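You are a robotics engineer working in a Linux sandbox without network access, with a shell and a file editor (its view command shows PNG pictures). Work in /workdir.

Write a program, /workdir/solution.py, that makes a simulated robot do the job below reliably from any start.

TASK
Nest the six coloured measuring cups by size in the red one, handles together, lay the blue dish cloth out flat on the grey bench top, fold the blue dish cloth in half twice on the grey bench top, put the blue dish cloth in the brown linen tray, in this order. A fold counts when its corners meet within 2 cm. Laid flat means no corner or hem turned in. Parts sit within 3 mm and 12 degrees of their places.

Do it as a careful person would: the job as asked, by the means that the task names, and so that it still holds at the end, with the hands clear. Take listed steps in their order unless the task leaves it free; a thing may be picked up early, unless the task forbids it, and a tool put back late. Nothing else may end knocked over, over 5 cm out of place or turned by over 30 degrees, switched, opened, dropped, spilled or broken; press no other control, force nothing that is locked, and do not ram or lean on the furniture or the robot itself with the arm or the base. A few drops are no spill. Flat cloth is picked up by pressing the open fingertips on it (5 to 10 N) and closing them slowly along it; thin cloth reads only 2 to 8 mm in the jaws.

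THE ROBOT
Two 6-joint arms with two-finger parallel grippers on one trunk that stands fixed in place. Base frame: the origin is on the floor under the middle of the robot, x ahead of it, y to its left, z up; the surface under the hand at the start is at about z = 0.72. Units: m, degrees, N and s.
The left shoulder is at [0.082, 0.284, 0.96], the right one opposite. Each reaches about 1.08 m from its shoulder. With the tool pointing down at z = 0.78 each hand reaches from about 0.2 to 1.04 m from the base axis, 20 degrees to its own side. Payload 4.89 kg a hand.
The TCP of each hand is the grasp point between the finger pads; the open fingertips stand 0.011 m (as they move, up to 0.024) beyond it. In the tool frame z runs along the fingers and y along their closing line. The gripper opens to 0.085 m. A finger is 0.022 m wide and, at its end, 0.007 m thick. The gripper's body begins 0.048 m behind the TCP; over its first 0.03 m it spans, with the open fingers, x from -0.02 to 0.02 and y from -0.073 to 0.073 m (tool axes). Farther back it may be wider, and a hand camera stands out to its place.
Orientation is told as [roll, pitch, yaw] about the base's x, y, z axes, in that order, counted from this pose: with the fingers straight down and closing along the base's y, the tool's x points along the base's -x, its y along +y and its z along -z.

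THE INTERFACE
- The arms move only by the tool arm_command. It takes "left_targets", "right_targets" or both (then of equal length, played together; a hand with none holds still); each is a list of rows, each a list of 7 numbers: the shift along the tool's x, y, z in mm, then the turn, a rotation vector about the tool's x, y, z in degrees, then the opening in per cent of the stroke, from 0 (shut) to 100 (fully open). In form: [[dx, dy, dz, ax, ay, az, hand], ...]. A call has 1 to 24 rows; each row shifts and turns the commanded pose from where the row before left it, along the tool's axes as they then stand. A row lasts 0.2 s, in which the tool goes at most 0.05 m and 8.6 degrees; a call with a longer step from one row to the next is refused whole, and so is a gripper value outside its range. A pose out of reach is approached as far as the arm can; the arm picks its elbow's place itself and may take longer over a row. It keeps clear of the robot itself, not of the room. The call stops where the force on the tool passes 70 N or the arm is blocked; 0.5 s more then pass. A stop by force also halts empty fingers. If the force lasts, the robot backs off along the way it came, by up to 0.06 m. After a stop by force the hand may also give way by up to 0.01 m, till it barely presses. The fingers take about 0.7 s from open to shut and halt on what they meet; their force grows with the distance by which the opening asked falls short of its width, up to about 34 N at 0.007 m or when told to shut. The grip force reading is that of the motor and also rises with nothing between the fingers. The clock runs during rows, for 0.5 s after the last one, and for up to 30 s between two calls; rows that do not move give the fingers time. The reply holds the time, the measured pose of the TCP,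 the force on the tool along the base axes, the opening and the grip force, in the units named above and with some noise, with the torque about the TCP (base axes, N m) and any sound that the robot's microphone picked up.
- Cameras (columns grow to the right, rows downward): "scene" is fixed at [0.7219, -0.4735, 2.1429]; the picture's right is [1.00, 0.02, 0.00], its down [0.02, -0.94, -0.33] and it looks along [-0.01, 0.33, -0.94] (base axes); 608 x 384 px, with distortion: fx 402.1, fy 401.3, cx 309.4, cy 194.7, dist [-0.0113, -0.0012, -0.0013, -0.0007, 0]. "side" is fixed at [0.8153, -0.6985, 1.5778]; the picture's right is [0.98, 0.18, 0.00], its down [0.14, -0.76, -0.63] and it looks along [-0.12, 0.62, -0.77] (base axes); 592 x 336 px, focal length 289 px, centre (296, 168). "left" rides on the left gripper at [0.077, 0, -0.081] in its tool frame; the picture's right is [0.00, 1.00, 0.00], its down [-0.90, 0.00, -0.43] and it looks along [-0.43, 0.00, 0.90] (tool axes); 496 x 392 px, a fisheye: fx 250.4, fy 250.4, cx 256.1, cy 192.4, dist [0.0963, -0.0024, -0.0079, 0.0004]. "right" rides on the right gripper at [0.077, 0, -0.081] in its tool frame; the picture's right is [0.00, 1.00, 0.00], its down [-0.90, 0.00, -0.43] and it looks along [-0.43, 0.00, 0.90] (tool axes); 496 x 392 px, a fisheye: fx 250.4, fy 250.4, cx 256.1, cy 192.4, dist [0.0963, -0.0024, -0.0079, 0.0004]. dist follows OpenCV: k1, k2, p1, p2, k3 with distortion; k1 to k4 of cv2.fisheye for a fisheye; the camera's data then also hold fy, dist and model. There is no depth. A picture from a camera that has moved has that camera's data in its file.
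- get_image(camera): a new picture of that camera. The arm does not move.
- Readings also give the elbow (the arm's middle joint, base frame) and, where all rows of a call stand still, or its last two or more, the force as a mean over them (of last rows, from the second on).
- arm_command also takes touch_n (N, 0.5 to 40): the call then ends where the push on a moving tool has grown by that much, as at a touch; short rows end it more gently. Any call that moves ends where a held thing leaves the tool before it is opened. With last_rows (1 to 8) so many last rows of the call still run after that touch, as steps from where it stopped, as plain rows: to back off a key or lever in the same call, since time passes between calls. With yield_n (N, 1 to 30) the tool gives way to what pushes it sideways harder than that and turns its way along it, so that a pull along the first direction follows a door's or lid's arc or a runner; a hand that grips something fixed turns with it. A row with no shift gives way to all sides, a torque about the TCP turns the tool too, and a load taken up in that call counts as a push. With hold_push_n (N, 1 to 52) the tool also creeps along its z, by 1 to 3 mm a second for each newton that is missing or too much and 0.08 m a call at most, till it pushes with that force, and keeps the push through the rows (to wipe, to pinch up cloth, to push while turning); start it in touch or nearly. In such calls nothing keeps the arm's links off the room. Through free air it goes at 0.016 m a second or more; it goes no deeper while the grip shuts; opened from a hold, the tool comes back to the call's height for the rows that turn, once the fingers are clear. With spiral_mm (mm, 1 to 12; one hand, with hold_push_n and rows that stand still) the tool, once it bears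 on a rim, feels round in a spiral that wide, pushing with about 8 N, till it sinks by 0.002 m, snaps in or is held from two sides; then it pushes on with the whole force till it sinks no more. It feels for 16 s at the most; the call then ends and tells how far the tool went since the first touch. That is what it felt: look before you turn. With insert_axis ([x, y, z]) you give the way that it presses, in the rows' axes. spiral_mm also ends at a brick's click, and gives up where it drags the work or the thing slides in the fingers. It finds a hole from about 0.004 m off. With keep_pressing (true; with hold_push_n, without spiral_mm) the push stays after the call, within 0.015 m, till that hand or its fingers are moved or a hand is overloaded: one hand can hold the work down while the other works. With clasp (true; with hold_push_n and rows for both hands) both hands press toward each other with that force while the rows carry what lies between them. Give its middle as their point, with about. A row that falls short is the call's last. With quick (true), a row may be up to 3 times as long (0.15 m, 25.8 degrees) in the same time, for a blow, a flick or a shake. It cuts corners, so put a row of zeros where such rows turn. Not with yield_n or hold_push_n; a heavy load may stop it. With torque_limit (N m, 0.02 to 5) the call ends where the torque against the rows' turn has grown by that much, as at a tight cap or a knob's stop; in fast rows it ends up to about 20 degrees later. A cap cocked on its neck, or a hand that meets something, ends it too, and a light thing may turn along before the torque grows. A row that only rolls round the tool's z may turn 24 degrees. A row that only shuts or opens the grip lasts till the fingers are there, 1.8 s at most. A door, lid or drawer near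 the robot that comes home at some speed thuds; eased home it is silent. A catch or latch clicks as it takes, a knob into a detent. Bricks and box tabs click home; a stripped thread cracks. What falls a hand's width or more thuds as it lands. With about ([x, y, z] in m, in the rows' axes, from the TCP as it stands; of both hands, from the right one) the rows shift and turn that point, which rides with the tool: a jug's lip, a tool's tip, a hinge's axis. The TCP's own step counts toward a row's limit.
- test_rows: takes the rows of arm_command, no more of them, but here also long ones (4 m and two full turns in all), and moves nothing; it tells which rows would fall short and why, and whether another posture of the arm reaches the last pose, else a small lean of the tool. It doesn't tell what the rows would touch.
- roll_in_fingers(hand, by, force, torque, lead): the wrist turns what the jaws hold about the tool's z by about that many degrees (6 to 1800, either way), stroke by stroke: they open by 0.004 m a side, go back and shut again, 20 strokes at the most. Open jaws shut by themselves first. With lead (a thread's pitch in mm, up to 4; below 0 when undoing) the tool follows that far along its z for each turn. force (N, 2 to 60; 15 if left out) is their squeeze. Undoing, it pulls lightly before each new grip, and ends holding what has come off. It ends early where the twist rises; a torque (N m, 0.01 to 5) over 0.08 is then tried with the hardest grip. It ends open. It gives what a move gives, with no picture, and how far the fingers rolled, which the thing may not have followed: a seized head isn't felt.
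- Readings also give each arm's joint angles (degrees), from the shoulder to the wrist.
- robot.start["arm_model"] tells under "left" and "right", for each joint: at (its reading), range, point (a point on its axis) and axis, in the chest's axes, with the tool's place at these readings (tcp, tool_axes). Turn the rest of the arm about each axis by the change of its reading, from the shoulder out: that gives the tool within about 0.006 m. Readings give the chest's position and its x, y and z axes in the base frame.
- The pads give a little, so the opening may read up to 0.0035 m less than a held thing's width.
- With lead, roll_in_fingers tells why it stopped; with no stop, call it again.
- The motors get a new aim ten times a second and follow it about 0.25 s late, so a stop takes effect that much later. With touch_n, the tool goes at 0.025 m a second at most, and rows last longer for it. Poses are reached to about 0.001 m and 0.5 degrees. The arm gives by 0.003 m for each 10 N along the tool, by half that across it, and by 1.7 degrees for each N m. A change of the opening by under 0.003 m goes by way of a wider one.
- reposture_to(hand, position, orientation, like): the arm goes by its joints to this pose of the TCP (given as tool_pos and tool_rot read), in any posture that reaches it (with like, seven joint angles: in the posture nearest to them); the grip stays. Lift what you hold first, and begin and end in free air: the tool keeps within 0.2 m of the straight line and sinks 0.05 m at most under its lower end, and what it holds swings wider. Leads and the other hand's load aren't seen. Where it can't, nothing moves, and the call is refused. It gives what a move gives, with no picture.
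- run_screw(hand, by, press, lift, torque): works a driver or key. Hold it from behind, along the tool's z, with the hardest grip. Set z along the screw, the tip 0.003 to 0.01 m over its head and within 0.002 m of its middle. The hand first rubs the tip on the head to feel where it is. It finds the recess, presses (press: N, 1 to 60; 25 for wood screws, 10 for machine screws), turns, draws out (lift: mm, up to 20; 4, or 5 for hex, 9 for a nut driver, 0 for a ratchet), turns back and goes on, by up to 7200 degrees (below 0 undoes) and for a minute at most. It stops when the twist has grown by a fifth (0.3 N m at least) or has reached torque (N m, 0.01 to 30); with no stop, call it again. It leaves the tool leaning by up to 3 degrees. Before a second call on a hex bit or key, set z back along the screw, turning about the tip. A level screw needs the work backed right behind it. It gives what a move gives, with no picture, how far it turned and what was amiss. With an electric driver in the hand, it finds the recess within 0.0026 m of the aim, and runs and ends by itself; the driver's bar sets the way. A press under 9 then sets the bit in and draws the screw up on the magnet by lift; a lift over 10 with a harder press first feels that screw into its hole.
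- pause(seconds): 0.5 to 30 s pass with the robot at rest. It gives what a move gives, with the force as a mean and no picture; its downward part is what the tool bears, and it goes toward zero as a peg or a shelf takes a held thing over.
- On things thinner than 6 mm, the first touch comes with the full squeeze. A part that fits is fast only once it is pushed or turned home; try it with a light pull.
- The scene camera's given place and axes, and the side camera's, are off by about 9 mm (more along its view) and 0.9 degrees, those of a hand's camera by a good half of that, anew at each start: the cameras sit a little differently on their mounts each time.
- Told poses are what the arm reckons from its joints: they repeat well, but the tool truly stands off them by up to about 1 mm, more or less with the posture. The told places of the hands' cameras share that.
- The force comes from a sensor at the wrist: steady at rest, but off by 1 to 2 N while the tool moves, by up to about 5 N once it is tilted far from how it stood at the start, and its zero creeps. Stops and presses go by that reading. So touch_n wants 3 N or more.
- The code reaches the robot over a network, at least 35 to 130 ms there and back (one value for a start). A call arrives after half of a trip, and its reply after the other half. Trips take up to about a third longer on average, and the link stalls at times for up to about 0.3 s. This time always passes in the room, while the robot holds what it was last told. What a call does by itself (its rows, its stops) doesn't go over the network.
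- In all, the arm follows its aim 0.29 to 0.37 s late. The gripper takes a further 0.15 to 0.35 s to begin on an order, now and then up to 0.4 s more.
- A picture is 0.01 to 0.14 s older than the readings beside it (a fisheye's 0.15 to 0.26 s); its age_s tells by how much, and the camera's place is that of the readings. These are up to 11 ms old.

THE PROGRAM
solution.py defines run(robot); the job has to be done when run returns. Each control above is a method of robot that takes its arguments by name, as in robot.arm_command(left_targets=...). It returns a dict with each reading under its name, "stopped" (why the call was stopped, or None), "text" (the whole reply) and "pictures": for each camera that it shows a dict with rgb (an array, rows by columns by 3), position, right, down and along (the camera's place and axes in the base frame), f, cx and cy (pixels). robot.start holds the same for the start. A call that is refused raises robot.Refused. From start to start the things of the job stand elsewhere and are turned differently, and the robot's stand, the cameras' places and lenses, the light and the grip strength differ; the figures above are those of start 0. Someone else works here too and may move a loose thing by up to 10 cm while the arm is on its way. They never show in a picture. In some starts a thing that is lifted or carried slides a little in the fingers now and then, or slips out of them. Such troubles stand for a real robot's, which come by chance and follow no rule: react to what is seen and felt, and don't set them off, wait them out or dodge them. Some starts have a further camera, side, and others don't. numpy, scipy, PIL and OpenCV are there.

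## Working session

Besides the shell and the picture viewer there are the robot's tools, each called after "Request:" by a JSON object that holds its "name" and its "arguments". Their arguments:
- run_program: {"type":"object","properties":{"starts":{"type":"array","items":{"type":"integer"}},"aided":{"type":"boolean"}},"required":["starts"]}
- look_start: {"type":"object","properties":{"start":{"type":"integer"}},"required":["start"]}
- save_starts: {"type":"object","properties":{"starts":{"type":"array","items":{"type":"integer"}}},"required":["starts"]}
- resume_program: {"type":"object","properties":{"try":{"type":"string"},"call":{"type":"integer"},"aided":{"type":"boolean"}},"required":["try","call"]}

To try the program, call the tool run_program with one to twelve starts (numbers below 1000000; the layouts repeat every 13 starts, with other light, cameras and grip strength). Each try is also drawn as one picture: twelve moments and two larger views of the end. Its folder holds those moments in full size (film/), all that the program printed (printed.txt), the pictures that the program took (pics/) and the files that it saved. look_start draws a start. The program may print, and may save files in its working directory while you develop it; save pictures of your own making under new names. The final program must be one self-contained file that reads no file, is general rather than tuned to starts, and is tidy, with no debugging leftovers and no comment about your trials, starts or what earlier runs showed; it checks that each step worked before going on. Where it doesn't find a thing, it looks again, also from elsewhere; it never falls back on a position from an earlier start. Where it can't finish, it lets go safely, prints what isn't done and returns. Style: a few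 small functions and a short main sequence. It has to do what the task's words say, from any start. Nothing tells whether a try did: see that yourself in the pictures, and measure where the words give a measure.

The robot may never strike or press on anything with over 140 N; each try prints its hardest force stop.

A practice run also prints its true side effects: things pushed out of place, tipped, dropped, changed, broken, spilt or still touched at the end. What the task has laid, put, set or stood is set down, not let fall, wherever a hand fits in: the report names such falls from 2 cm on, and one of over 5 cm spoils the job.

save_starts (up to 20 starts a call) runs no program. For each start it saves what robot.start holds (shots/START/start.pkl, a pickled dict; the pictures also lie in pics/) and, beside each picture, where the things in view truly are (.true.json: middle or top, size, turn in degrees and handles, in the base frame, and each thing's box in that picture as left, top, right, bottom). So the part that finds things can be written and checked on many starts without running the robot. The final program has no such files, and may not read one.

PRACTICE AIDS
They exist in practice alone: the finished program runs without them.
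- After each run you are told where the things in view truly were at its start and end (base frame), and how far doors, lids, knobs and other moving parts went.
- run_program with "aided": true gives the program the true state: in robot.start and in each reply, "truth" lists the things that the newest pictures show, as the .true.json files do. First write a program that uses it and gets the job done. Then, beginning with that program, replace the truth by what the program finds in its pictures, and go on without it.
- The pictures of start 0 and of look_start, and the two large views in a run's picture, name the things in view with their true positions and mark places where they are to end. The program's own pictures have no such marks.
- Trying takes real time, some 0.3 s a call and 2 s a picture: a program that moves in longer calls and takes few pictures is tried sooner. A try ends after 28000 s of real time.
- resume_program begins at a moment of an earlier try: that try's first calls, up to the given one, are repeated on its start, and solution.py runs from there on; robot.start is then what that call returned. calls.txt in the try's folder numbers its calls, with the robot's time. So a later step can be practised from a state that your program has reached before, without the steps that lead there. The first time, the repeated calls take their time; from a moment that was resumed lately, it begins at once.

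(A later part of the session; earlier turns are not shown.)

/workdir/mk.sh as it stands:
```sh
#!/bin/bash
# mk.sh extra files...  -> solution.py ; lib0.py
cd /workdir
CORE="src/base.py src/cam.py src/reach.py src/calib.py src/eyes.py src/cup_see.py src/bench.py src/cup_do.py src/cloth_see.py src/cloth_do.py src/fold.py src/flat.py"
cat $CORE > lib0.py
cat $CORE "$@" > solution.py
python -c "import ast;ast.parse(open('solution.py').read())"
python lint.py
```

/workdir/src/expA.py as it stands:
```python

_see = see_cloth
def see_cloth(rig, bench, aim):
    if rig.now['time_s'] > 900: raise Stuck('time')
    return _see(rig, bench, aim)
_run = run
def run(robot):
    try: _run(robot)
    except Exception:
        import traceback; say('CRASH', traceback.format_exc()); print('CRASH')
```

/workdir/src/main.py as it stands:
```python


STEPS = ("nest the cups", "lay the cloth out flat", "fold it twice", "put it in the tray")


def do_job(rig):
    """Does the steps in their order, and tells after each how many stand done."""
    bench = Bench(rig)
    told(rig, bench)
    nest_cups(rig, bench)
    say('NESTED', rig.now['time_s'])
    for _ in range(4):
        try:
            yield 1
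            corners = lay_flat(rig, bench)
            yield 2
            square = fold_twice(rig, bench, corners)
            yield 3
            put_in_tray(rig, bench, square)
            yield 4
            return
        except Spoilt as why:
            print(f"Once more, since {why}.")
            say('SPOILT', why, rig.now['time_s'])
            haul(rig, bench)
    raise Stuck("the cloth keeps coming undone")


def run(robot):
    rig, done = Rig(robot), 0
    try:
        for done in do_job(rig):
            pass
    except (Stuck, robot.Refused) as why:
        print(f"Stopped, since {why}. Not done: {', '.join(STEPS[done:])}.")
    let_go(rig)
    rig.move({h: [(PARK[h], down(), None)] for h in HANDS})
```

```bash
cd /workdir && cat src/cloth_see.py src/cloth_do.py
```

```text
SIDE = 0.333                           # the cloth's side
PERIOD, WHITE_HEM = 0.0393, 0.01       # of its stripes; the one along a hem is white, the opposite one blue
CELL = 0.002                           # grain of the top views
HEM_STEP = 0.015
Spot = namedtuple("Spot", "pos hems kind fit")         # on the cloth's outline; hems: along the stripes, then across them


def stripes(across):
    """How blue the cloth is at this distance from the hem that has a blue stripe."""
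    return np.clip((0.0128 - np.abs((across + 0.0042 + PERIOD / 2) % PERIOD - PERIOD / 2)) / 0.004 + 0.5, 0, 1)


def blueness(rgb):
    """From 0 to 1 for each pixel: how much it has the blue of the cloth."""
    logs = np.log(rgb.astype(np.float32) + 6)
    logs -= np.median(logs[::4, ::4].reshape(-1, 3) - logs[::4, ::4, 1].reshape(-1, 1), axis=0)
    tint = np.minimum(logs[..., 2] - logs[..., 0], 3.0 * (logs[..., 1] - logs[..., 0]))
    return np.clip((cv2.GaussianBlur(tint, (0, 0), 0.5) - 0.15) / 0.42, 0, 1)


def disc(radius):
    size = 2 * int(round(radius / CELL)) + 1
    return cv2.getStructuringElement(cv2.MORPH_ELLIPSE, (size, size))


class TopView:
    """The cloth as seen from straight above, on a grid round a point of the bench."""

    def __init__(self, view, middle, reach=0.32):
        count = int(reach / CELL)
        self.origin = np.asarray(middle, float) - [count * CELL, count * CELL, 0]
        self.points = self.place(np.stack(np.mgrid[:2 * count + 1, :2 * count + 1], -1))
        blue = view.sample(self.points, blueness(view.rgb))
        solid = cv2.morphologyEx((blue > 0.6).astype(np.uint8), cv2.MORPH_OPEN, np.ones((2, 2), np.uint8))
        labels, count = ndimage.label(cv2.morphologyEx(solid, cv2.MORPH_CLOSE, disc(0.014)))
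        sizes = np.bincount(labels.ravel(), minlength=2)[1:]
        self.mask = ndimage.binary_fill_holes(labels == 1 + sizes.argmax())
        self.blue = blue * cv2.dilate(self.mask.astype(np.uint8), disc(0.024))
        self.soft = cv2.GaussianBlur(self.blue, (0, 0), 0.6)
        self.area = self.mask.sum() * CELL ** 2
        self.body = self.points[self.mask]

    def place(self, cells):
        cells = np.asarray(cells, float)
        return self.origin + np.concatenate([cells * CELL, np.zeros_like(cells[..., :1])], -1)

    def at(self, points, image):
        return value_at(image, (np.asarray(points) - self.origin)[..., 1::-1] / CELL)


def weave(along, across, kind):
    """How blue the flat cloth is at these distances from the two hems of a corner."""
    inside = ramp(np.minimum(along, SIDE - along), 0.004) * ramp(np.minimum(across, SIDE - across), 0.004)
    return inside * stripes(SIDE - across if kind else across)


def corner_window(along, across):
    near = (np.minimum(along, across) > -0.028) & (np.maximum(along, across) < 0.075) & (along + across < 0.095)
    return near * (0.4 + (np.hypot(along, across) < 0.04))


def fit_patch(top, spot, run, window):
    """Fits a spot that lies this far along and across the stripes from its corner; a fit of 1 is perfect."""
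    along, across = np.meshgrid(*[np.arange(-0.027, 0.075, CELL)] * 2)
    weight = window(along, across)
    along, across, weight = (v[weight > 0] for v in (along, across, weight))
    blue = weave(along + run[0], across + run[1], spot.kind)

    def misfit(x):
        first, second = spot.hems @ turn(UP, -np.degrees(x[2]))
        return top.at(spot.pos + level(x) + along[:, None] * first + across[:, None] * second, top.soft) - blue

    x, left = solve(misfit, np.zeros(3), 0.5, (np.zeros(3), np.array([150.0, 150.0, 1.0])), rounds=6)
    return Spot(spot.pos + level(x), spot.hems @ turn(UP, -np.degrees(x[2])), spot.kind,
                1 - np.average(left ** 2, weights=weight) / 0.25)


def trace_hem(top, corner, hem):
    """Follows one hem from a corner for as long as it lies open on the bench; gives (length, spot) pairs."""
    def window(*offsets):
        return (np.abs(offsets[hem]) < 0.02) * (np.abs(offsets[1 - hem] - 0.014) < 0.03)

    spot, trace, misses = corner, [], 0
    for length in np.arange(HEM_STEP, SIDE - 0.01, HEM_STEP):
        ahead = spot._replace(pos=spot.pos + HEM_STEP * spot.hems[hem])
        spot = fit_patch(top, ahead, np.eye(2)[hem] * length, window)
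        if spot.fit > 0.84 and spot.hems[hem] @ ahead.hems[hem] > 0.96:
            trace.append((length, spot))
            misses = 0
        elif (misses := misses + 1) > 2:
            break
        else:
            spot = ahead
    return trace


def find_corners(top, least=0.8):
    """The corners that lie open on the bench, best first."""
    rows, cols = np.nonzero(top.mask)
    padded = np.pad(top.blue, 60)[rows.min():rows.max() + 121, cols.min():cols.max() + 121][::2, ::2]
    offsets = np.stack(np.mgrid[-22:23, -22:23], -1) * 2 * CELL
    scores, guesses = [], []
    for angle, kind, side in itertools.product(range(0, 360, 6), (0, 1), (90, -90)):
        hems = np.array([heading(angle), heading(angle + side)])
        along, across = np.moveaxis(offsets @ hems[:, :2].T, 2, 0)
        blue, weight = weave(along, across, kind).astype(np.float32), corner_window(along, across).astype(np.float32)
        error = (cv2.matchTemplate(padded ** 2, weight, cv2.TM_CCORR) + np.sum(weight * blue ** 2)
                 - 2 * cv2.matchTemplate(padded, weight * blue, cv2.TM_CCORR))
        scores.append(1 - error / weight.sum() / 0.25)
        guesses.append((hems, kind, 0))
    best, which = np.max(scores, axis=0), np.argmax(scores, axis=0)
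    peaks = np.argwhere((best == ndimage.maximum_filter(best, 9)) & (best > least - 0.15))
    rough = [Spot(top.place(2 * cell + [rows.min() - 16, cols.min() - 16]), *guesses[which[tuple(cell)]]) for cell in peaks]
    corners = []
    for corner in sorted((fit_patch(top, spot, (0, 0), corner_window) for spot in rough), key=lambda c: -c.fit):
        if corner.fit > least and all(np.linalg.norm(corner.pos - c.pos) > 0.05 for c in corners):
            corners.append(corner)
    return corners


def find_tips(top):
    """The points where the cloth's outline sticks out, as (place, direction into the cloth, bluntness)."""
    outline = max(cv2.findContours(top.mask.astype(np.uint8), cv2.RETR_EXTERNAL, cv2.CHAIN_APPROX_NONE)[0], key=len)
    cells = outline[:, 0, ::-1]
    window = disc(0.05).astype(np.float32)
    cover = cv2.filter2D(top.mask.astype(np.float32), -1, window / window.sum())[cells[:, 0], cells[:, 1]]
    tips = []
    for i in np.argsort(cover):
        place = top.place(cells[i])
        if cover[i] < 0.52 and all(np.linalg.norm(place - tip[0]) > 0.06 for tip in tips):
            near = top.body[np.linalg.norm(top.body - place, axis=1) < 0.055]
            tips.append((place, unit(near.mean(axis=0) - place), cover[i]))
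    return tips


def closer_corner(view, corner):
    """A corner as a close look shows it, or None."""
    def window(along, across):
        return (np.minimum(along, across) > -0.01) * (np.maximum(along, across) < 0.055) * (np.maximum(along, across) > 0.02)

    top = TopView(view, level(corner.pos) + (BENCH_Z + 0.002) * UP, 0.12)
    for spot in find_corners(top, 0.72) if top.area > 0.002 else []:
        if np.linalg.norm(spot.pos - corner.pos) < 0.04 and spot.hems.sum(axis=0) @ corner.hems.sum(axis=0) > 1.8:
            return fit_patch(top, spot, (0, 0), window)


def see_corner(rig, bench, corner):
    """A corner from close above, or None."""
    hand = bench.nearer_hand(corner.pos)
    for distance in (0.25, 0.3):
        if spot := closer_corner(rig.look(hand, corner.pos + 0.02 * corner.hems.sum(axis=0), distance), corner):
            return spot
        hand = other(hand) if abs(corner.pos[1]) < 0.1 else hand


def quarter_points(view, corner):
    """The points of the open cloth in the quarter that has this corner. Its white is a little warmer than the bench's grey."""
    points = corner.pos + np.stack(np.meshgrid(*[np.arange(-0.03, 0.17, 0.001)] * 2), -1) @ corner.hems
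    logs = np.log(cv2.GaussianBlur(view.rgb.astype(np.float32), (0, 0), 0.8) + 6)
    warmth, blue = view.sample(points, logs[..., 0] - logs[..., 2]), view.sample(points, blueness(view.rgb)) > 0.5
    white = (np.abs(warmth - np.percentile(warmth[55:130, 55:130], 90)) < 0.028) & (ndimage.distance_transform_edt(~blue) < 14)
    light, square = view.sample(points, logs[..., 2]), np.ones((5, 5), np.uint8)
    cloth = ((blue | white) & (light > np.median(light[55:130, 55:130]) - 0.7)).astype(np.uint8)
    cloth = cv2.morphologyEx(cv2.morphologyEx(cloth, cv2.MORPH_CLOSE, square), cv2.MORPH_OPEN, square)
    labels = ndimage.label(cloth)[0]
    return points[labels == 1 + np.bincount(labels.ravel(), minlength=2)[1:].argmax()]


def see_cloth(rig, bench, aim):
    """A top view of the cloth, from over the place where it is expected or else from over where it shows."""
    detours = [bench.at(bench.edge + 0.2), bench.tray.middle, bench.at(bench.edge + 0.45), bench.cups]
    for _ in range(8):
        aim = level(aim) + (BENCH_Z + 0.001) * UP
        view = rig.look("right", aim - [0.02, 0, 0], 0.5)
        top = TopView(view, aim)
        if top.area > 0.06 * SIDE ** 2:
            middle = (top.body.min(axis=0) + top.body.max(axis=0)) / 2
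            if np.linalg.norm(middle - aim) < 0.09:
                bench.update(Colours(view))
                return top
            aim = middle
        elif detours:
            aim = detours.pop(0)
    raise Stuck("the cloth is nowhere in sight")


# A pinch: where the fingers meet, the way from the outer to the inner finger, the gap to start from and, for a
# pinch that closes along a hem, the way that the cloth lies. A hold is two pinches with the cloth's length between.
Grip = namedtuple("Grip", "pos inward gap body")
Hold = namedtuple("Hold", "grips length worth hem")
ALONG, OUT, IN = 0, 1, -1              # two hands close along their line, or across it with the cameras out or in
CORNER_GAP, HEM_GAP = 0.05, 0.044
P = dict(a=0.012, b=0.012, gap=0.042, force=7, rows=8, taut=0.015, wider=0.004, rforce=6, inset=0.029, end=0.04, lean=30)


def tip_pose(place, rot, gap):
    """The TCP's position with the fingertips' lowest edge at a place."""
    return place + 0.011 * abs(rot[2, 0]) * UP - tip_reach(gap) * rot[:, 2]


def reached(hand, place, rot, gap):
    """The waypoint that has the fingertips at a place, leaning forward as far as the arm needs."""
    for angle in range(0, 61, 2):
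        tilted = turn([0, 1, 0], -angle) @ rot
        if stretch(hand, tip_pose(place, tilted, gap), tilted) < FULL_STRETCH:
            break
    return tip_pose(place, tilted, gap), tilted, gap


def pair(middle, yaw, span, facing, lean=0.0, gap=0.0):
    """A waypoint for each hand, with the fingertips that far apart on a line across the heading yaw."""
    ahead, side = heading(yaw), heading(yaw + 90)
    splay = np.clip((0.22 - span) * 155, 0, 18) * abs(facing) * (span > 0)
    return {h: reached(h, middle + OUTWARD[h] * span / 2 * side,
                       turn(side, -lean) @ turn(ahead, -OUTWARD[h] * splay) @ down(yaw - 90 * OUTWARD[h] * facing), gap)
            for h in HANDS}


def swing(start, yaw, end, span, facing, lean=0.0, gap=0.0):
    """The waypoints that take a pair from start, where it is turned by yaw, to end, where it is square to the bench."""
    return [pair(start + (end - start) * t, yaw * (1 - t), span, facing, lean * t * t, gap)
            for t in np.linspace(0, 1, 3 + int(abs(yaw) / 12))]


def together(points, hands=HANDS):
    return {h: [p[h] for p in points] for h in hands}


def holding(rig):
    """The hands that are shut on something as thin as the cloth."""
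    return [h for h in HANDS if rig.gap[h] < 0.001 and 0.0006 < rig.width(h) < 0.022]


def shifted(rig, hand, shift):
    """The waypoint that far from where a hand is, leaned as far as the arm needs."""
    pos = rig.pos(hand) + shift
    return pos, leaned(hand, pos, rig.rot(hand)), None


def carry(rig, points, step, hands=HANDS):
    """Takes the cloth through these waypoints; tells whether the hands still have it."""
    return not rig.move(together(points, hands), step=step) and holding(rig) == list(hands)


def let_go(rig):
    """Opens the fingers and takes both hands up."""
    rig.move({h: [(None, None, HEM_GAP), *STILL, shifted(rig, h, 0.09 * UP)] for h in HANDS}, step=0.03)


def corner_grip(corner, hem):
    along, body = corner.hems[hem], corner.hems[1 - hem]
    return Grip(corner.pos + (P['a'] + P['gap']) * along + P['b'] * body, along, P['gap'], body)


def edge_grip(place, inward):
    return Grip(place + P['inset'] * inward, inward, HEM_GAP, None)


def start_of(grip):
    """Where a pinch begins: a corner is drawn in towards the inner finger, which stays in place."""
    return grip.pos - grip.inward * grip.gap / 2 * (grip.body is not None)


def corner_holds(corners):
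    """Holds on two corners that are the ends of one hem."""
    for (a, b), hem in itertools.product(itertools.combinations(corners, 2), (0, 1)):
        way, span = unit(b.pos - a.pos), np.linalg.norm(b.pos - a.pos)
        if (0.27 < span < SIDE + 0.015 and min(a.hems[hem] @ way, -b.hems[hem] @ way) > 0.8
                and a.hems[1 - hem] @ b.hems[1 - hem] > 0.5 and (a.kind == b.kind) == (hem == 0)):
            yield Hold((corner_grip(a, hem), corner_grip(b, hem)), SIDE - 2 * (P['a'] + P['gap']) + P['taut'],
                       4 + 10 * (min(a.fit, 0.95) + min(b.fit, 0.95) - 1.9) + 25 * min(span - 0.315, 0), None)


def hem_holds(top, corners):
    """Holds on a corner and on a place farther along one of its hems."""
    for corner, hem in itertools.product(corners, (0, 1)):
        first = edge_grip(corner.pos + (P['inset'] - 0.015) * corner.hems[hem], corner.hems[1 - hem])
        for length, spot in trace_hem(top, corner, hem):
            yield Hold((first, edge_grip(spot.pos, spot.hems[1 - hem])), min(length - 0.02, 0.28),
                       1.2 + 6 * np.linalg.norm(spot.pos - corner.pos) + 14 * min(corner.fit - 0.95, 0), hem)


def tip_holds(top, corners):
    """Holds on two places where the outline sticks out."""
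    tips = [(edge_grip(place, inward), 1.05 - bluntness) for place, inward, bluntness in find_tips(top)]
    tips += [(edge_grip(c.pos, unit(c.hems.sum(axis=0))), c.fit) for c in corners]
    for (a, first), (b, second) in itertools.combinations(tips, 2):
        span = np.linalg.norm(a.pos - b.pos)
        yield Hold((a, b), 0.28, (first + second) / 2 + 3 * min(span, 0.24) - 4 * max(span - SIDE, 0), None)


def pinch_axes(hand, grip, yaw, bench):
    """The tool axes near a yaw with which a hand can make this pinch, the most upright first."""
    rot = down(yaw + wrap(2 * (bearing(grip.inward) + 90 - yaw)) / 2)
    for lean in (0, 8, -8, 16, -16, 24, -24):
        tilted = turn(grip.inward, lean) @ rot
        pos = tip_pose(start_of(grip), tilted, grip.gap)
        if reaches(hand, pos + 0.04 * UP, tilted) and bench.room(pos, tilted, grip.gap) > 0:
            yield abs(lean), (pos, tilted, grip.gap)


def plan_pinches(grips, yaw, facing, bench):
    """The poses from which both hands make their pinches, or None if they can't."""
    options = [list(pinch_axes(h, grips[h], yaw - 60 * OUTWARD[h] * facing, bench)) for h in HANDS]
    for left, right in sorted(itertools.product(*options), key=lambda both: both[0][0] + both[1][0]):
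        poses = {"left": left[1], "right": right[1]}
        if room_between(poses) > 0.004:
            return poses


Plan = namedtuple("Plan", "hold grips poses middle yaw span facing away")


def choose_plan(holds, bench, missed, released, last_hem):
    """The most promising hold that the arms can take, rather not one like the last or where pinches have missed."""
    ways = []
    for hold in holds:
        for left, right in itertools.permutations(hold.grips):
            yaw = wrap(bearing(left.pos - right.pos) - 90)
            behind = (left.inward + right.inward if left.body is None else left.body) @ heading(yaw) < 0
            again = (sum(np.linalg.norm(grip.pos - place) < 0.025 for grip in hold.grips for place in missed)
                     + all(any(np.linalg.norm(grip.pos - place) < 0.07 for place in released) for grip in hold.grips)
                     + (hold.hem is not None and hold.hem == last_hem))
            if abs(yaw) < 110 and np.linalg.norm(left.pos - right.pos) > 0.12:
                ways.append((hold.worth + 0.3 * behind - abs(yaw) / 500 - 0.4 * again, hold, left, right, yaw, behind))
    for _, hold, left, right, yaw, behind in sorted(ways, key=lambda way: -way[0]):
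        grips, facing = {"left": left, "right": right}, OUT if left.body is None else ALONG
        middle, span = (left.pos + right.pos) / 2, min(np.linalg.norm(left.pos - right.pos), hold.length)
        poses = plan_pinches(grips, yaw, facing, bench)
        if poses and all(room_between(lifted) > 0 and all(reaches(h, *lifted[h][:2]) for h in HANDS)
                         for lifted in swing(middle + 0.18 * UP, yaw, bench.at(middle[0], 0.3), span, facing)):
            return Plan(hold, grips, poses, middle, yaw, span, facing, behind or facing == OUT)


def come_down(rig, poses):
    """Brings the open fingertips from above to just over these poses."""
    high = {h: (pos + 0.12 * UP, leaned(h, pos + 0.12 * UP, rot), gap) for h, (pos, rot, gap) in poses.items()}
    rig.move(together([high, *[{h: (pos + z * UP, rot, gap) for h, (pos, rot, gap) in poses.items()} for z in (0.04, 0.006)]], poses))


def pinch(rig, shifts, force=7):
    """Presses the open fingertips on the cloth and closes them, shifting each hand that far; tells whether all caught it."""
    n = P['rows']
    rig.move({h: STILL * 3 + [(rig.pos(h) + shift * np.clip((i - 1) / n, 0, 1), None, rig.gap[h] * max(1 - i / n, 0))
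                              for i in range(1, n + 2)] + STILL * 2 for h, shift in shifts.items()}, hold_push_n=force)
    say('pinch', {h: (rig.width(h), round(rig.pos(h)[2], 4)) for h in shifts}, rig.now['time_s'], rig.now['stopped'])
    REC['w'] = [rig.width(h) for h in HANDS]
    if holding(rig) == list(shifts):
        pressed = {h: [(rig.pos(h) + 0.004 * UP, None, None)] for h in shifts}
        rig.move({h: [shifted(rig, h, 0.05 * UP)] + STILL for h in shifts}, step=0.02)
        REC['w2'] = [rig.width(h) for h in HANDS]
        if holding(rig) == list(shifts):
            return True
        rig.move(pressed)
    return False


def turn_in(rig, middle, yaw, facing, gap):
    """Takes both hands high over a place, and turns them there like a pair with that yaw."""
    over = middle + 0.2 * UP
    rig.move(together(swing(over, yaw, over + 0.05 * UP, 0.3, facing, gap=gap)[::-1]))


def pull_taut(rig, span, most):
    """Parts the hands until the cloth between them is taut; gives their distance."""
    if span < most - 0.005:
        before = rig.pos("left")[1] - rig.pos("right")[1]
        stopped = rig.move({h: [(rig.pos(h) + [0, OUTWARD[h] * (most - span) / 2, 0], None, None)] for h in HANDS},
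                           step=0.003, touch_n=3)
        span += rig.pos("left")[1] - rig.pos("right")[1] - before - 0.012 * bool(stopped)
        say('taut', span, stopped)
    return span


def spread_open(rig):
    """Opens the pinches while pressing lightly, so that the outer fingers smooth the corners out."""
    gap, side = P['gap'] + P['wider'], unit(level(rig.pos("left") - rig.pos("right")))
    rig.move({h: STILL * 2 + [(rig.pos(h) + side * OUTWARD[h] * gap / 2 * min((i - 1) / 6, 1), None, gap * min(i / 6, 1))
                              for i in range(1, 8)] for h in HANDS}, hold_push_n=P['rforce'])
    rig.move({h: [shifted(rig, h, 0.09 * UP)] for h in HANDS})


def laying_path(plan, edge):
    """The x and height of the hands on the way from where the cloth hangs free to where it lies."""
    if plan.facing != ALONG:
        return [(edge + 0.08, 0.42), (edge - 0.05, 0.42), (edge - 0.05, 0.25), (edge + 0.12, 0.13), (edge + 0.39, 0.02)]
    if plan.away:
        far = max(edge + 0.335, 0.84)
        return [(edge + 0.05, 0.37), (edge - 0.04, 0.36), (edge - 0.04, 0.27), (edge + 0.12, 0.19), (far - 0.06, 0.05), (far, 0.006)]
    near = max(edge + 0.03, 0.5)
    return [(near + 0.38, 0.37), (near + 0.38, 0.34), (near + 0.08, 0.08), (near, 0.006)]


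def haul(rig, bench):
    """Lets the cloth hang from the hand that has it, draws it out along the lane and lets it go."""
    for _ in range(3):
        if hands := holding(rig):
            rig.move({h: [shifted(rig, h, 0.1 * UP)] + ([] if h in hands else [(PARK[h], down(), HEM_GAP)]) for h in HANDS})
            span = np.linalg.norm(rig.pos("left") - rig.pos("right")) * (len(hands) - 1)
            path = ((0.06, 0.46), (0.2, 0.2), (0.46, 0.02))
            if carry(rig, [pair(bench.at(bench.edge + x, height), 0, span, OUT) for x, height in path], 0.04, hands):
                break
    let_go(rig)


def lay(rig, bench, plan):
    """Spans the pinched cloth between the hands, lets it hang and lays it along the lane; tells whether they kept it."""
    aside = (0.28 - plan.hold.length) / 2 * plan.facing * (1 if plan.grips["left"] is plan.hold.grips[0] else -1)
    path = [bench.at(*point) + [0, aside, 0] for point in laying_path(plan, bench.edge)]
    if not carry(rig, swing(plan.middle + 0.18 * UP, plan.yaw, path[0], plan.span - 0.005, plan.facing), 0.04):
        return False
    span = pull_taut(rig, plan.span - 0.005, plan.hold.length)
    return holding(rig) == list(HANDS) and carry(rig, [pair(point, 0, span, plan.facing) for point in path[1:]], 0.035)


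def open_further(rig, bench, plan):
    """Carries out a plan; gives the places where pinches missed and those where the cloth was let go."""
    turn_in(rig, plan.middle, plan.yaw, plan.facing, HEM_GAP)
    come_down(rig, plan.poses)
    if pinch(rig, {h: grip.pos - start_of(grip) for h, grip in plan.grips.items()}) and not lay(rig, bench, plan):
        haul(rig, bench)
        return [], []
    missed = [grip.pos for h, grip in plan.grips.items() if h not in holding(rig)]
    released = [level(rig.pos(h) + 0.024 * rig.rot(h)[:, 2]) + BENCH_Z * UP for h in HANDS if not missed]
    REC['done'] = not missed
    spread_open(rig) if plan.facing == ALONG else let_go(rig)
    return missed, released


def fetch(rig, bench, top, missed):
    """Takes the cloth with one hand, by a tip or else by its middle, and hauls it into the lane; gives where that missed."""
    middle = top.body[np.linalg.norm(top.body - top.body.mean(axis=0), axis=1).argmin()]
    grips = [edge_grip(place, inward) for place, inward, _ in find_tips(top)] + [Grip(middle, heading(yaw), 0.07, None) for yaw in (0, 90)]
    grips.sort(key=lambda grip: sum(np.linalg.norm(grip.pos - place) < 0.025 for place in missed))
    for grip, hand in itertools.product(grips, HANDS[::-1]):
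        for _, pose in pinch_axes(hand, grip, -60 * OUTWARD[hand], bench):
            rig.move({h: [(PARK[h], down(), HEM_GAP)] for h in HANDS})
            come_down(rig, {hand: pose})
            caught = pinch(rig, {hand: np.zeros(3)})
            say('FETCH', hand, grip.pos, caught)
            haul(rig, bench)
            return [] if caught else [grip.pos]
    raise Stuck("the cloth lies where no hand gets at it")
```

```bash
cd /workdir && cat src/fold.py src/flat.py src/dbg.py
```

```text
Box = namedtuple("Box", "middle yaw depth width filled")
LEAN = 40                              # of the hands when they bite a hem and when they lay it down
OVERHANG, TAB = 0.027, 0.022           # how far a hem is slid over the bench's edge, and how deep the jaws take it
HEM_SPAN, STRIP_SPAN = 0.293, 0.118    # between the hands on an end of the open cloth, and of the cloth folded once
FOLDED = 0.158                         # the cloth's length once it is folded in half
TRAIL = 0.13                           # a folded cloth that is towed turns about a point this far behind the hand


def outline_box(top, near=0.0):
    """The least rectangle round the cloth: its depth lies along the heading yaw, which is within 45 degrees of near."""
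    yaw = near + wrap(4 * (cv2.minAreaRect(top.body[:, :2].astype(np.float32))[2] - near)) / 4
    spots = top.body @ turn(UP, yaw)
    low, high = np.percentile(spots, [0.1, 99.9], axis=0)
    depth, width, _ = high - low + CELL
    return Box(turn(UP, yaw) @ (low + high) / 2, yaw, depth, width, top.area / (depth * width))


def after_slide(corners, start, by, end):
    """The corners once the cloth has been turned that far about the point start, and that has been slid to end."""
    return [c._replace(pos=turn(UP, by) @ level(c.pos - start) + end, hems=c.hems @ turn(UP, -by)) for c in corners]


def end_of(corners):
    """The middle and the yaw of an end of the cloth, by its left and right corner or, once folded, by its right one."""
    if len(corners) == 2:
        return (corners[0].pos + corners[1].pos) / 2, bearing(corners[0].pos - corners[1].pos) - 90
    yaw = wrap(4 * bearing(corners[0].hems[0])) / 4
    return corners[0].pos + FOLDED / 2 * heading(yaw + 90), yaw


def slide(rig, points):
    """Presses on the cloth at the first waypoint and slides it through the others."""
    come_down(rig, points[0])
    rig.move({h: STILL * 7 + [(p[h][0] + 0.006 * UP, *p[h][1:]) for p in points[1:]] + STILL for h in points[0]},
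             step=0.011, spin=5, hold_push_n=7)
    rig.move({h: [shifted(rig, h, 0.1 * UP)] for h in points[0]})


def slide_end(rig, middle, yaw, goal, inset, span=HEM_SPAN, facing=IN):
    """Slides the cloth with both hands, pressing that far ahead of the middle of one end, till this lies square at the goal."""
    turn_in(rig, middle + inset * heading(yaw), yaw, facing, 0.0)
    slide(rig, [pair(point + inset * heading(way), way, span - 0.01, facing) for point, way in ((middle, yaw), (goal, 0))])


def slide_folded(rig, places):
    """Slides the folded cloth with the right hand through these places and yaws of its middle."""
    slide(rig, [{"right": reached("right", level(middle) + (BENCH_Z + 0.004) * UP, down(yaw), STROKE)} for middle, yaw in places])


def jaws_first(path):
    """The same waypoints, a row each, with the openings asked one row earlier: the fingers follow later than the arm."""
    return [(*now[:2], coming[2]) for now, coming in zip(path[:1] + path, path + path[-1:])] + STILL * 2


def bite(rig, hem, yaw, span, facing, lean, hands=HANDS, deeper=0.0):
    """Lifts the overhanging hem on the lower fingers, so that it lies along their pads, and shuts the jaws on it."""
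    def at(depth, height, gap=0.08):
        across = np.cos(np.radians(lean)) * heading(yaw) + np.sin(np.radians(lean)) * UP
        return pair(level(hem) + depth * heading(yaw) + (BENCH_Z + height) * UP + gap / 2 * across, yaw, span, facing, lean, gap)

    rig.move(together([at(0.05, 0.18), at(-0.016, 0.06), *[at(-0.016, -0.029)] * 2], hands))
    rig.move(together([at(0.012 + deeper, -0.029)], hands), step=0.008)
    path = [at(deeper + np.interp(gap, [0.028, 0.06], [0.024, 0.012]), np.interp(gap, [0.028, 0.08], [0.014, -0.029]), gap)
            for gap in np.linspace(0.08, 0, 21)]
    rig.move({h: jaws_first(points) for h, points in together(path, hands).items()})
    tabs(rig, 'shut', hands)
    return holding(rig) == list(hands)


def slip_out(rig, back):
    """Opens the leaning hands with their lower fingers kept in place, and draws them out from under the cloth."""
    paths = {}
    for h in holding(rig):
        across = rig.rot(h)[:, 1] * np.sign(rig.rot(h)[2, 1])
        paths[h] = jaws_first([(rig.pos(h) + gap / 2 * across, None, gap) for gap in np.linspace(0.005, 0.04, 8)])
        paths[h] += [shifted(rig, h, 0.02 * across + shift) for shift in (back, 1.2 * back + 0.09 * UP)]
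    rig.move(paths, step=0.012)


def hang_over(rig, bench, near, far, span, facing):
    """Slides the cloth till its near end overhangs the bench's edge; gives the near and the far corners there."""
    for _ in range(4):
        near = [see_corner(rig, bench, corner) for corner in near]
        seen(near, 'near')
        if None in near:
            break
        (middle, yaw), goal = end_of(near), bench.at(bench.edge - OVERHANG)
        if all(abs(c.pos[0] - goal[0]) < 0.005 for c in near) and abs(yaw) < 4:
            return near, far
        slide_end(rig, middle, yaw, goal, 0.06, span, facing)
        near, far = after_slide(near, middle, -yaw, goal), after_slide(far, middle, -yaw, goal)
    raise Spoilt("the cloth can't be brought over the bench's edge")


def fold(rig, bench, near, far, span, facing, tag):
    """Lays the cloth's near end, with its near corners, on the far corners; gives the corners where they then lie."""
    near, far = hang_over(rig, bench, near, far, span, facing)
    middle, yaw = end_of(near)
    turn_in(rig, middle + 0.1 * heading(0), 0, facing, 0.065)
    path = [(0.07, 0.06, 25), (0.1, 0.16, 0), *[(0.18, 0.15, -22)] * 3]
    if not (bite(rig, middle, yaw, span, facing, P["lean"]) and not phase(rig, 'bit' + tag, 0, 'left')
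            and carry(rig, [pair(middle + x * heading(yaw) + height * UP, yaw, span, facing, lean) for x, height, lean in path], 0.02)):
        raise Spoilt("the cloth's end isn't in both hands")
    far = [closer_corner(rig.view(hand), corner._replace(pos=corner.pos - 0.015 * heading(yaw)))
           for hand, corner in zip(HANDS[-len(far):], far)]
    seen(far, 'far')
    if None in far:
        raise Spoilt("the far corners don't show")
    middle, yaw = end_of(far)
    path = [(0.1, 0.125, -30), (0.05, 0.085, -LEAN), (0.015, 0.045, -LEAN), *[(0, 0.011, -LEAN)] * 3]
    if not carry(rig, [pair(middle - (x + TAB + 0.002) * heading(yaw) + height * UP, yaw, span, facing, lean)
                       for x, height, lean in path], 0.012):
        raise Spoilt("the cloth has slipped from a hand")
    phase(rig, 'laid' + tag, 0, 'left')
    slip_out(rig, 0.04 * heading(yaw) + 0.01 * UP)
    laid = [see_corner(rig, bench, corner) for corner in far]
    seen(laid, 'laid'); phase(rig, 'fold' + tag)
    if None in laid or max(np.linalg.norm(a.pos - b.pos) for a, b in zip(laid, far)) > 0.016:
        raise Spoilt("the corners of a fold don't meet")
    return laid


def folded_box(rig, bench, aim, width, near=0.0):
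    """The outline of the cloth, which has to be that of a tidy fold of this width."""
    top = see_cloth(rig, bench, aim)
    box = outline_box(top, near)
    boxed(top, box, 'box')
    if not (-0.022 < box.depth - FOLDED < 0.03 and -0.022 < box.width - width < 0.025 and box.filled > 0.85):
        raise Spoilt("the folded cloth is out of shape")
    return box


def fold_twice(rig, bench, ring):
    """Folds the flat cloth in half, turns it, and folds it in half again; gives its outline's box."""
    set_order(ring)
    ring = sorted(ring, key=lambda corner: corner.pos[0])
    near, far = (sorted(end, key=lambda corner: -corner.pos[1]) for end in (ring[:2], ring[2:]))
    corners = fold(rig, bench, near, far, HEM_SPAN, IN, '1')
    strip = folded_box(rig, bench, bench.at(bench.edge + 0.2), SIDE)
    middle, yaw = end_of(corners)
    middle, goal = middle - FOLDED / 2 * heading(yaw), bench.at(bench.edge + SIDE / 2 - OVERHANG)
    slide_folded(rig, [(middle, yaw), (bench.at(middle[0]), yaw), (bench.at(middle[0]), -90), (goal, -90)])
    far, near = after_slide(corners, middle, -90 - yaw, goal)
    fold(rig, bench, [near], [far], STRIP_SPAN, OUT, '2')
    return folded_box(rig, bench, bench.at(bench.edge + 0.2), FOLDED)


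def towing_path(bench, lip):
    """The places and headings of the hand that tows the folded cloth from the bench's edge into the tray."""
    start = level(lip) + TRAIL * heading(0)
    way = bearing(bench.tray.middle - start)
    way += wrap(4 * (bench.tray.yaw - way)) / 4
    end = level(bench.tray.middle) + (P['end'] - TRAIL) * heading(way)
    chord = end - 0.11 * heading(way) - start
    bend = wrap(way - bearing(chord))
    first = way - 2 * bend
    pivots = [(start, yaw) for yaw in np.arange(-180, first, 10)]
    pivots += [(start + turn(UP, bend * (t - 1)) @ chord * t * np.sinc(bend * t / 180) / np.sinc(bend / 180), first + 2 * bend * t)
               for t in np.linspace(0, 1, 16)]
    pivots += [(end - back * heading(way), way) for back in (0.085, 0.06, 0.035, 0.015, 0, 0)]
    return [(point + TRAIL * heading(yaw), yaw) for point, yaw in pivots]


def put_in_tray(rig, bench, square):
    """Slides the folded cloth's crease over the bench's edge, bites it there and tows the cloth into the tray."""
    goal = np.array([bench.edge - 0.042 + square.depth / 2, bench.board[1] - 0.145, BENCH_Z])
    slide_folded(rig, [(square.middle, square.yaw), (goal, 0)])
    square = folded_box(rig, bench, goal, FOLDED)
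    phase(rig, 'staged')
    lip = square.middle - square.depth / 2 * heading(0)
    rig.move({"right": [pair(lip + 0.25 * UP + 0.1 * heading(0), 0, 0, IN, gap=0.065)["right"]]})
    if not bite(rig, lip, 0, 0, IN, 40, ["right"], 0.01):
        raise Spoilt("the folded cloth isn't in the hand")
    phase(rig, 'taken', 0, 'right')
    path, points = towing_path(bench, lip + 0.034 * heading(0)), []
    for place, yaw in path:
        to_go = np.linalg.norm(place - path[-1][0])
        to_tray = np.abs((place - bench.tray.middle) @ turn(UP, bench.tray.yaw))[:2].max() - TRAY_SIDE / 2
        height = min(np.interp(to_tray, [0.04, 0.13], [0.07, 0.01]), np.interp(to_go, [0, 0.015, 0.06, 0.1], [0.015, 0.022, 0.05, 0.07]) + (to_go > 0.1))
        points.append(pair(place + (BENCH_Z + height) * UP, yaw + 180, 0, IN, 30))
    if not carry(rig, points, 0.012, ["right"]):
        raise Spoilt("the folded cloth has slipped from the hand")
    phase(rig, 'towed', path[-1][1] + 180, 'right')
    way = path[-1][1]
    slip_out(rig, 0.022 * heading(way) + 0.035 * UP)
    square = folded_box(rig, bench, bench.tray.middle, FOLDED, way)
    phase(rig, 'tray', way + 180); say('INTRAY', (square.middle - bench.tray.middle) @ turn(UP, way), square.yaw - way)
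    if np.abs((square.middle - bench.tray.middle) @ turn(UP, way))[:2].max() > 0.028:
        raise Spoilt("the folded cloth lies on the tray's rim")


Fault = namedtuple("Fault", "pos inward depth")       # where the cloth's outline may be a fold, and how much is missing there


def box_corners(box):
    """The near left, near right, far right and far left corner of a box."""
    hems = [np.array([a * heading(box.yaw), b * heading(box.yaw + 90)]) for a, b in ((1, -1), (1, 1), (-1, 1), (-1, -1))]
    return [Spot(box.middle - np.array([box.depth, box.width]) / 2 @ both, both, None, 0) for both in hems]


def short_chords(body, box):
    """Both ends of the lines across the cloth that are too short."""
    for yaw, station in itertools.product((box.yaw, box.yaw + 90), np.linspace(-0.135, 0.135, 5)):
        along, across, _ = ((body - box.middle) @ turn(UP, yaw)).T
        chord = along[np.abs(across - station) < 0.004]
        low, high = chord.min(initial=0), chord.max(initial=0)
        CH.append(int(1000 * (high - low)))
        if high - low < SIDE - 0.0115:
            for end, way in ((low, 1), (high, -1)):
                yield Fault(box.middle + turn(UP, yaw) @ [end, station, 0], way * heading(yaw), SIDE - high + low)


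def survey(rig, bench, box):
    """Looks closely at the four quarters of the open cloth; gives its corners and the places where it may be turned in."""
    ring, tips, body = [], [], []
    for corner in box_corners(box):
        view = rig.look(bench.nearer_hand(corner.pos), corner.pos + 0.04 * corner.hems.sum(axis=0), 0.27)
        body.append(quarter_points(view, corner))
        corner = closer_corner(view, corner) or corner
        offsets, inward = (body[-1] - corner.pos) @ corner.hems.T, unit(corner.hems.sum(axis=0))
        ring.append(corner._replace(pos=corner.pos + offsets[offsets.max(axis=1) < 0.065].min(axis=0, initial=0.03) @ corner.hems))
        depth = ((body[-1] - corner.pos) @ inward).min(initial=0.06)
        tips.append(Fault(corner.pos + depth * inward, inward, max(depth, 0.01 * (corner.kind is None))))
    kinds = [corner.kind for corner in ring]
    least = 0.0092 if kinds.count(0) == kinds.count(1) == 2 else 0.005
    CH.clear()
    faults = list(short_chords(np.vstack(body), box)) + [tip for tip in tips if tip.depth > least]
    surveyed(rig, ring, tips, faults)
    return ring, faults


def stroke_out(rig, bench, fault):
    """Pins the cloth with one finger and strokes outward with the other, which turns back what lies folded on top."""
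    pin, hand = fault.pos + (min(fault.depth, 0.045) + 0.018) * fault.inward, bench.nearer_hand(fault.pos)
    for stroke in (STROKE, 0.07, 0.055):
        for _, (_, rot, _) in pinch_axes(hand, Grip(pin, fault.inward, stroke, fault.inward), -45 * OUTWARD[hand], bench):
            path = [(tip_pose(pin - gap / 2 * fault.inward, rot, gap), rot, gap) for gap in np.linspace(0, stroke, 13)]
            rig.go(other(hand), PARK[other(hand)], down())
            come_down(rig, {hand: path[0]})
            rig.move({hand: STILL * 4 + jaws_first([(pos + 0.006 * UP, rot, gap) for pos, rot, gap in path])}, hold_push_n=6)
            say('stroke', hand, fault.pos[:2].round(3), round(bearing(fault.inward)), stroke, rig.width(hand), rig.now['time_s'])
            return rig.move({hand: [shifted(rig, hand, 0.1 * UP)]})
    say('nostroke', fault.pos)


def turn_over(rig, bench, ring):
    """Bites the near hem at the bench's edge, lets the cloth hang and lays it out with its other face up."""
    hem = bench.at(bench.edge - OVERHANG)
    slide_end(rig, *end_of(ring[:2]), hem, 0.06)
    turn_in(rig, hem + 0.1 * heading(0), 0, IN, 0.065)
    path = [(0.04, 0.06, 25), (0.07, 0.2, 10), (0.05, 0.37, 0), (-0.04, 0.36, 0), (-0.04, 0.27, 0), (0.11, 0.18, -15),
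            (0.23, 0.06, -LEAN), *[(0.28, 0.011, -LEAN)] * 3]
    if bite(rig, hem, 0, HEM_SPAN, IN, P["lean"]) and carry(
            rig, [pair(bench.at(bench.edge + x, height), 0, HEM_SPAN, IN, lean) for x, height, lean in path], 0.03):
        slip_out(rig, 0.04 * heading(0) + 0.01 * UP)
    else:
        haul(rig, bench)
    say('FLIPPED', rig.now['time_s'])


def lies_open(top, least):
    box = outline_box(top)
    return top.area > least * SIDE ** 2 and box.filled > 0.87 and max(box.depth, box.width) < SIDE + 0.035


def touch_up(rig, bench, top):
    """Strokes out what is turned in, on either face of the open cloth; gives its corners if that makes it flat."""
    left, turns = np.inf, 0
    for _ in range(16):
        box = outline_box(top)
        shown(top, [], None, 'open')
        if top.body[:, 0].min() < bench.edge + 0.016:
            slide_end(rig, *end_of(box_corners(box)[:1:-1]), bench.at(bench.edge + SIDE + 0.03), -0.06)
        else:
            ring, faults = survey(rig, bench, box)
            missing = sum(fault.depth for fault in faults)
            if not faults:
                return ring
            if missing < 0.75 * left:
                left = missing
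                for fault in sorted(faults, key=lambda fault: -fault.pos[1]):
                    stroke_out(rig, bench, fault)
            elif turns < 3:
                left, turns = np.inf, turns + 1
                turn_over(rig, bench, ring)
            else:
                return None
        top = see_cloth(rig, bench, bench.at(bench.edge + 0.2))
        if not lies_open(top, 0.8):
            return None


def lay_flat(rig, bench):
    """Hangs and lays the cloth, by ever better holds, till it lies flat; gives its corners."""
    missed, released, hem, best = [], [], None, 0
    for _ in range(24):
        top = see_cloth(rig, bench, bench.at(bench.edge + 0.22))
        if lies_open(top, 0.935 if top.area > 1.02 * best else 0.8):
            if ring := touch_up(rig, bench, top):
                return ring
            top, best = see_cloth(rig, bench, bench.at(bench.edge + 0.22)), 0
        best = max(best, top.area)
        # A hem that has just been let go of may lie rolled over, and its fold then looks like the hem itself.
        corners = [c._replace(fit=c.fit - 0.05 * any(np.linalg.norm(c.pos - p) < 0.1 for p in released)) for c in find_corners(top)]
        plan = choose_plan([*corner_holds(corners), *hem_holds(top, corners), *tip_holds(top, corners)], bench, missed, released, hem)
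        shown(top, corners, plan, 'p')
        failed, released = open_further(rig, bench, plan) if plan else (fetch(rig, bench, top, missed), [])
        missed, hem = (missed + failed, hem) if failed else ([], plan and plan.hold.hem)
    raise Stuck("the cloth isn't laid flat")

import pickle, time
LOG = []
def say(*a):
    with open('out.txt', 'a') as f:
        print(*[np.round(x, 4).tolist() if isinstance(x, (np.ndarray, float)) else x for x in a], file=f)
def cloth(arms):
    for th in getattr(arms, 'shot', arms.now).get('truth', []):
        if th['name'] == 'blue dish cloth':
            return th
def thing(arms, name):
    for th in getattr(arms, 'shot', {}).get('truth', []) + arms.robot.start.get('truth', []):
        if th['name'] == name:
            return th
def keep(entry):
    LOG.append(entry)
    with open('log.pkl', 'ab') as f:
        pickle.dump(entry, f)
def snap(arms, cam, tag):
    if cam not in HANDS and cam not in arms.robot.start['pictures']: return
    arms.picture(cam)
    keep((tag, cam, {**arms.now, **arms.shot}))
    c = cloth(arms)
    say('pic', len(LOG) - 1, tag, cam, arms.now['time_s'], c and (c['own_corners'], c['lies_open'], c['top_z']))
    return c
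_move = Arms.move
def _checked(self, paths, **k):
    s = _move(self, paths, **k)
    for h, path in paths.items():
        goal = [p for p, _, _ in path if p is not None]
        if 'touch_n' not in k and (s or (goal and 'hold_push_n' not in k and np.linalg.norm(goal[-1] - self.pos(h)) > 0.012)):
            say('!!SHORT', h, self.now['time_s'], np.array(goal[-1] if goal else [0]), self.pos(h), s, self.width(h), self.force(h))
    return s
Arms.move = _checked
NPIC = [0]
def sides(c):
    oc = np.array(c['own_corners'])
    return (np.linalg.norm(oc - np.roll(oc, 1, 0), axis=1) * 1000).round().astype(int).tolist()
def gaps(c):
    c = np.array(c['own_corners']); return sorted(int(round(1000 * np.linalg.norm(c[i] - c[j]))) for i, j in itertools.combinations(range(4), 2))
def shown(top, corners, plan, tag, points=()):
    rig = RIG[0]; im = RIG[1].sample(top.points)[:, :, ::-1].astype(np.float32)
    im = np.clip(im * min(2.2, 225 / np.percentile(im, 98)), 0, 255).astype(np.uint8)
    px = lambda q: tuple(int(round(a)) for a in ((q - top.origin)[1::-1] / CELL))
    for k in corners:
        cv2.putText(im, '%d' % (k.fit * 100), px(k.pos), 0, 0.38, (0, 0, 0), 1)
    c = cloth(rig)
    for k in (c['own_corners'] if c else []): cv2.circle(im, px(np.array(k)), 2, (0, 0, 255), -1)
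    for h, g in (plan.grips if plan else {}).items():
        s = start_of(g); cv2.line(im, px(s - g.inward * g.gap / 2), px(s + g.inward * g.gap / 2), (0, 255, 255) if h == 'left' else (0, 128, 255), 2)
    for p in points: cv2.circle(im, px(p), 2, (0, 255, 0), -1)
    cv2.imwrite('top_%02d_%s.png' % (NPIC[0], tag), im[20:-20, 20:-20])
    say('SEE', NPIC[0], '#%d' % (len(LOG) - 1), tag, 't', rig.now['time_s'], 'area %.3f' % (top.area / SIDE ** 2), [int(k.fit * 100) for k in corners],
        c and ('open', c['lies_open'], sides(c) if tag in ('p', 'open') else gaps(c), c['top_z']),
        plan and 'plan facing %d yaw %d span %.3f/%.3f away %d' % (plan.facing, plan.yaw, plan.span, plan.hold.length, plan.away))
    NPIC[0] += 1
RIG = []
_view = Rig.view
def _logged(self, hand):
    v = _view(self, hand)
    RIG[:] = [self, v]
    keep(('view', hand, {**self.now, **self.shot, 'mount': self.mount[hand]}))
    return v
Rig.view = _logged
def report(rig, colours, name, cup):
    t = [t for t in rig.shot.get('truth', []) if t['name'] == name + ' nesting cup']
    line = ['cup', len(LOG) - 1, name]
    if cup:
        line += ['fit %.2f tilt %.0f' % (cup.fit, tilt_of(cup)), cup.rim.round(3), '%.0f' % bearing(cup.axes[:, 0])]
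        if t:
            t = t[0]; p = np.array(t['centre']) - (t['size'][0] - t['size'][1]) / 2 * heading(t['yaw']) + 0.028 * UP
            line += ['err', ((cup.rim - p) * 1000).round(1), '%.1f' % wrap(bearing(cup.axes[:, 0]) - t['yaw']), t['tilt']]
    say(*line)
def told(rig, bench):
    b, tr, bo = (thing(rig, n) for n in ('grey bench top', 'linen tray', 'drying board'))
    say('BENCH', bench.edge, bench.lane, bench.tray.middle, bench.tray.yaw, bench.board,
        b and tr and bo and ('err', round(bench.edge - b['top'][0] + 0.345, 3), (bench.tray.middle - tr['top']).round(3).tolist(), round(bench.board[1] - bo['centre'][1] + 0.125, 3)))
def fresh(robot):
    """For resumed tries."""
    robot.start = {**robot.start, **robot.pause(seconds=0.5)}
    rig = Rig.__new__(Rig); Arms.__init__(rig, robot)
    rig.mount = {h: (np.zeros(6), 9) for h in HANDS}
    rig.move({h: [(PARK[h], down(), STROKE)] + STILL * 2 for h in HANDS})
    for h in HANDS: rig.view(h)
    robot.start['pictures'] = {}
    return rig
def fake_nest(rig, bench):
    bench.nest = [Cup('red', bench.board + [0.03, 0.047, 0.088], turn(UP, 90))]
def true_bench(rig):
    b = Bench.__new__(Bench); top, tr, bo = (thing(rig, n) for n in ('grey bench top', 'linen tray', 'drying board'))
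    b.edge = top['top'][0] - 0.345; b.tray = Tray(np.array(tr['top']), wrap(4 * tr['yaw']) / 4)
    b.board = np.array([bo['centre'][0], bo['centre'][1] - 0.125, 0.72]); fake_nest(rig, b)
    return b
REC = {}

def boxed(top, box, tag, points=()):
    shown(top, [], None, tag, points); c = cloth(RIG[0])
    say('BOX', tag, box.middle[:2].round(3), 'yaw %.1f depth %.3f width %.3f filled %.2f' % box[1:], c and c['own_corners'])

CH = []
def surveyed(rig, ring, tips, faults):
    if true_corners() is None: return
    oc, c = true_corners()
    say('CLOSE #%d' % (len(LOG) - 4), rig.now['time_s'], sides(c), c['top_z'], CH[:5], CH[5:],
        *['%s%d:%d' % ('-bw'[0 if k.kind is None else k.kind + 1], t.depth * 1414, 1000 * np.linalg.norm((oc - k.pos)[:, :2], axis=1).min()) for k, t in zip(ring, tips)], len(faults))
ORDER = [0, 1, 2, 3]
def true_corners():
    for e in LOG[::-1]:
        for t in e[2].get('truth', []):
            if t['name'] == 'blue dish cloth': return np.array(t['own_corners']), t
def set_order(ring):
    if not LOG or true_corners() is None: return
    oc, c = true_corners(); near, far = np.argsort(oc[:, 0]).reshape(2, 2)
    near = near[np.argsort(oc[near, 1])]; far = far[np.argsort(oc[far, 1])]
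    ORDER[:] = [near[1], far[1], far[0], near[0]]
    say('FLAT', sides(c), c['top_z'], 'err', np.round([(k.pos - oc[np.linalg.norm(oc - k.pos, axis=1).argmin()])[:2] * 1000 for k in ring]).astype(int).tolist())
def phase(rig, tag, yaw=0.0, cam=None):
    """Layers L1..L4 along the heading yaw (u), across it (v), and up."""
    if cam: rig.picture(cam); keep((tag, cam, {**rig.now, **rig.shot}))
    if true_corners() is None: return
    oc, c = true_corners(); oc = oc[ORDER]; w = [round(rig.width(h) * 1000, 1) for h in HANDS]
    if tag.endswith('1'):
        r = (np.array([oc[0] - oc[1], oc[3] - oc[2]]) @ turn(UP, yaw) * 1000).round().astype(int); worst = np.linalg.norm(r, axis=1).max()
    else:
        r = ((oc - level(oc.mean(0)) - 0.72 * UP) @ turn(UP, yaw) * 1000).round().astype(int); worst = gaps(c)[-1]
    say('PH #%d' % (len(LOG) - 1), '%-6s' % tag, ' '.join('%4d %4d %3d |' % tuple(v) for v in r), '%d' % worst, w, c['top_z'], rig.now['time_s'])

def seen(spots, tag):
    if true_corners() is None: return
    oc = true_corners()[0]; out = []
    for k in spots:
        if k is None: out.append('None'); continue
        d = (k.pos - oc)[:, :2]; near = d[np.linalg.norm(d, axis=1) < max(0.025, np.linalg.norm(d, axis=1).min() + 1e-6)]
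        out.append('%s yaw %.1f fit %.2f err %s' % (k.pos[:2].round(3), wrap(4 * bearing(k.hems[0])) / 4, k.fit, (near * 1000).round().astype(int).tolist()))
    say('CN #%d' % (len(LOG) - 1), tag, *out)

def tabs(rig, tag, hands=HANDS):
    """Corners near the hands: how far behind the lower fingertip, and how far off its pad."""
    rig.picture(hands[-1]); keep((tag, hands[-1], {**rig.now, **rig.shot}))
    if true_corners() is None: return
    oc = true_corners()[0][ORDER]; out = []
    for i, c in enumerate(oc):
        h = min(hands, key=lambda h: np.linalg.norm(rig.pos(h) - c)); r = rig.rot(h); n = r[:, 1] * np.sign(r[2, 1]); g = rig.width(h)
        d = c - (rig.pos(h) + tip_reach(min(g, STROKE)) * r[:, 2] - g / 2 * n)
        if np.linalg.norm(d) < 0.06: out.append('L%d s %3d off %3d side %3d z %3d |' % (i + 1, *np.round([-d @ r[:, 2] * 1000, d @ n * 1000, abs(d @ r[:, 0]) * 1000, c[2] * 1000 - 720])))
    say('TAB #%d' % (len(LOG) - 1), '%-5s' % tag, *out, [round(rig.width(h) * 1000, 1) for h in hands])
```

```bash
cd /workdir && ./mk.sh src/main.py src/dbg.py src/expA.py
```

```text
unused ['within_roll', 'WHITE_HEM', 'CORNER_GAP']
```

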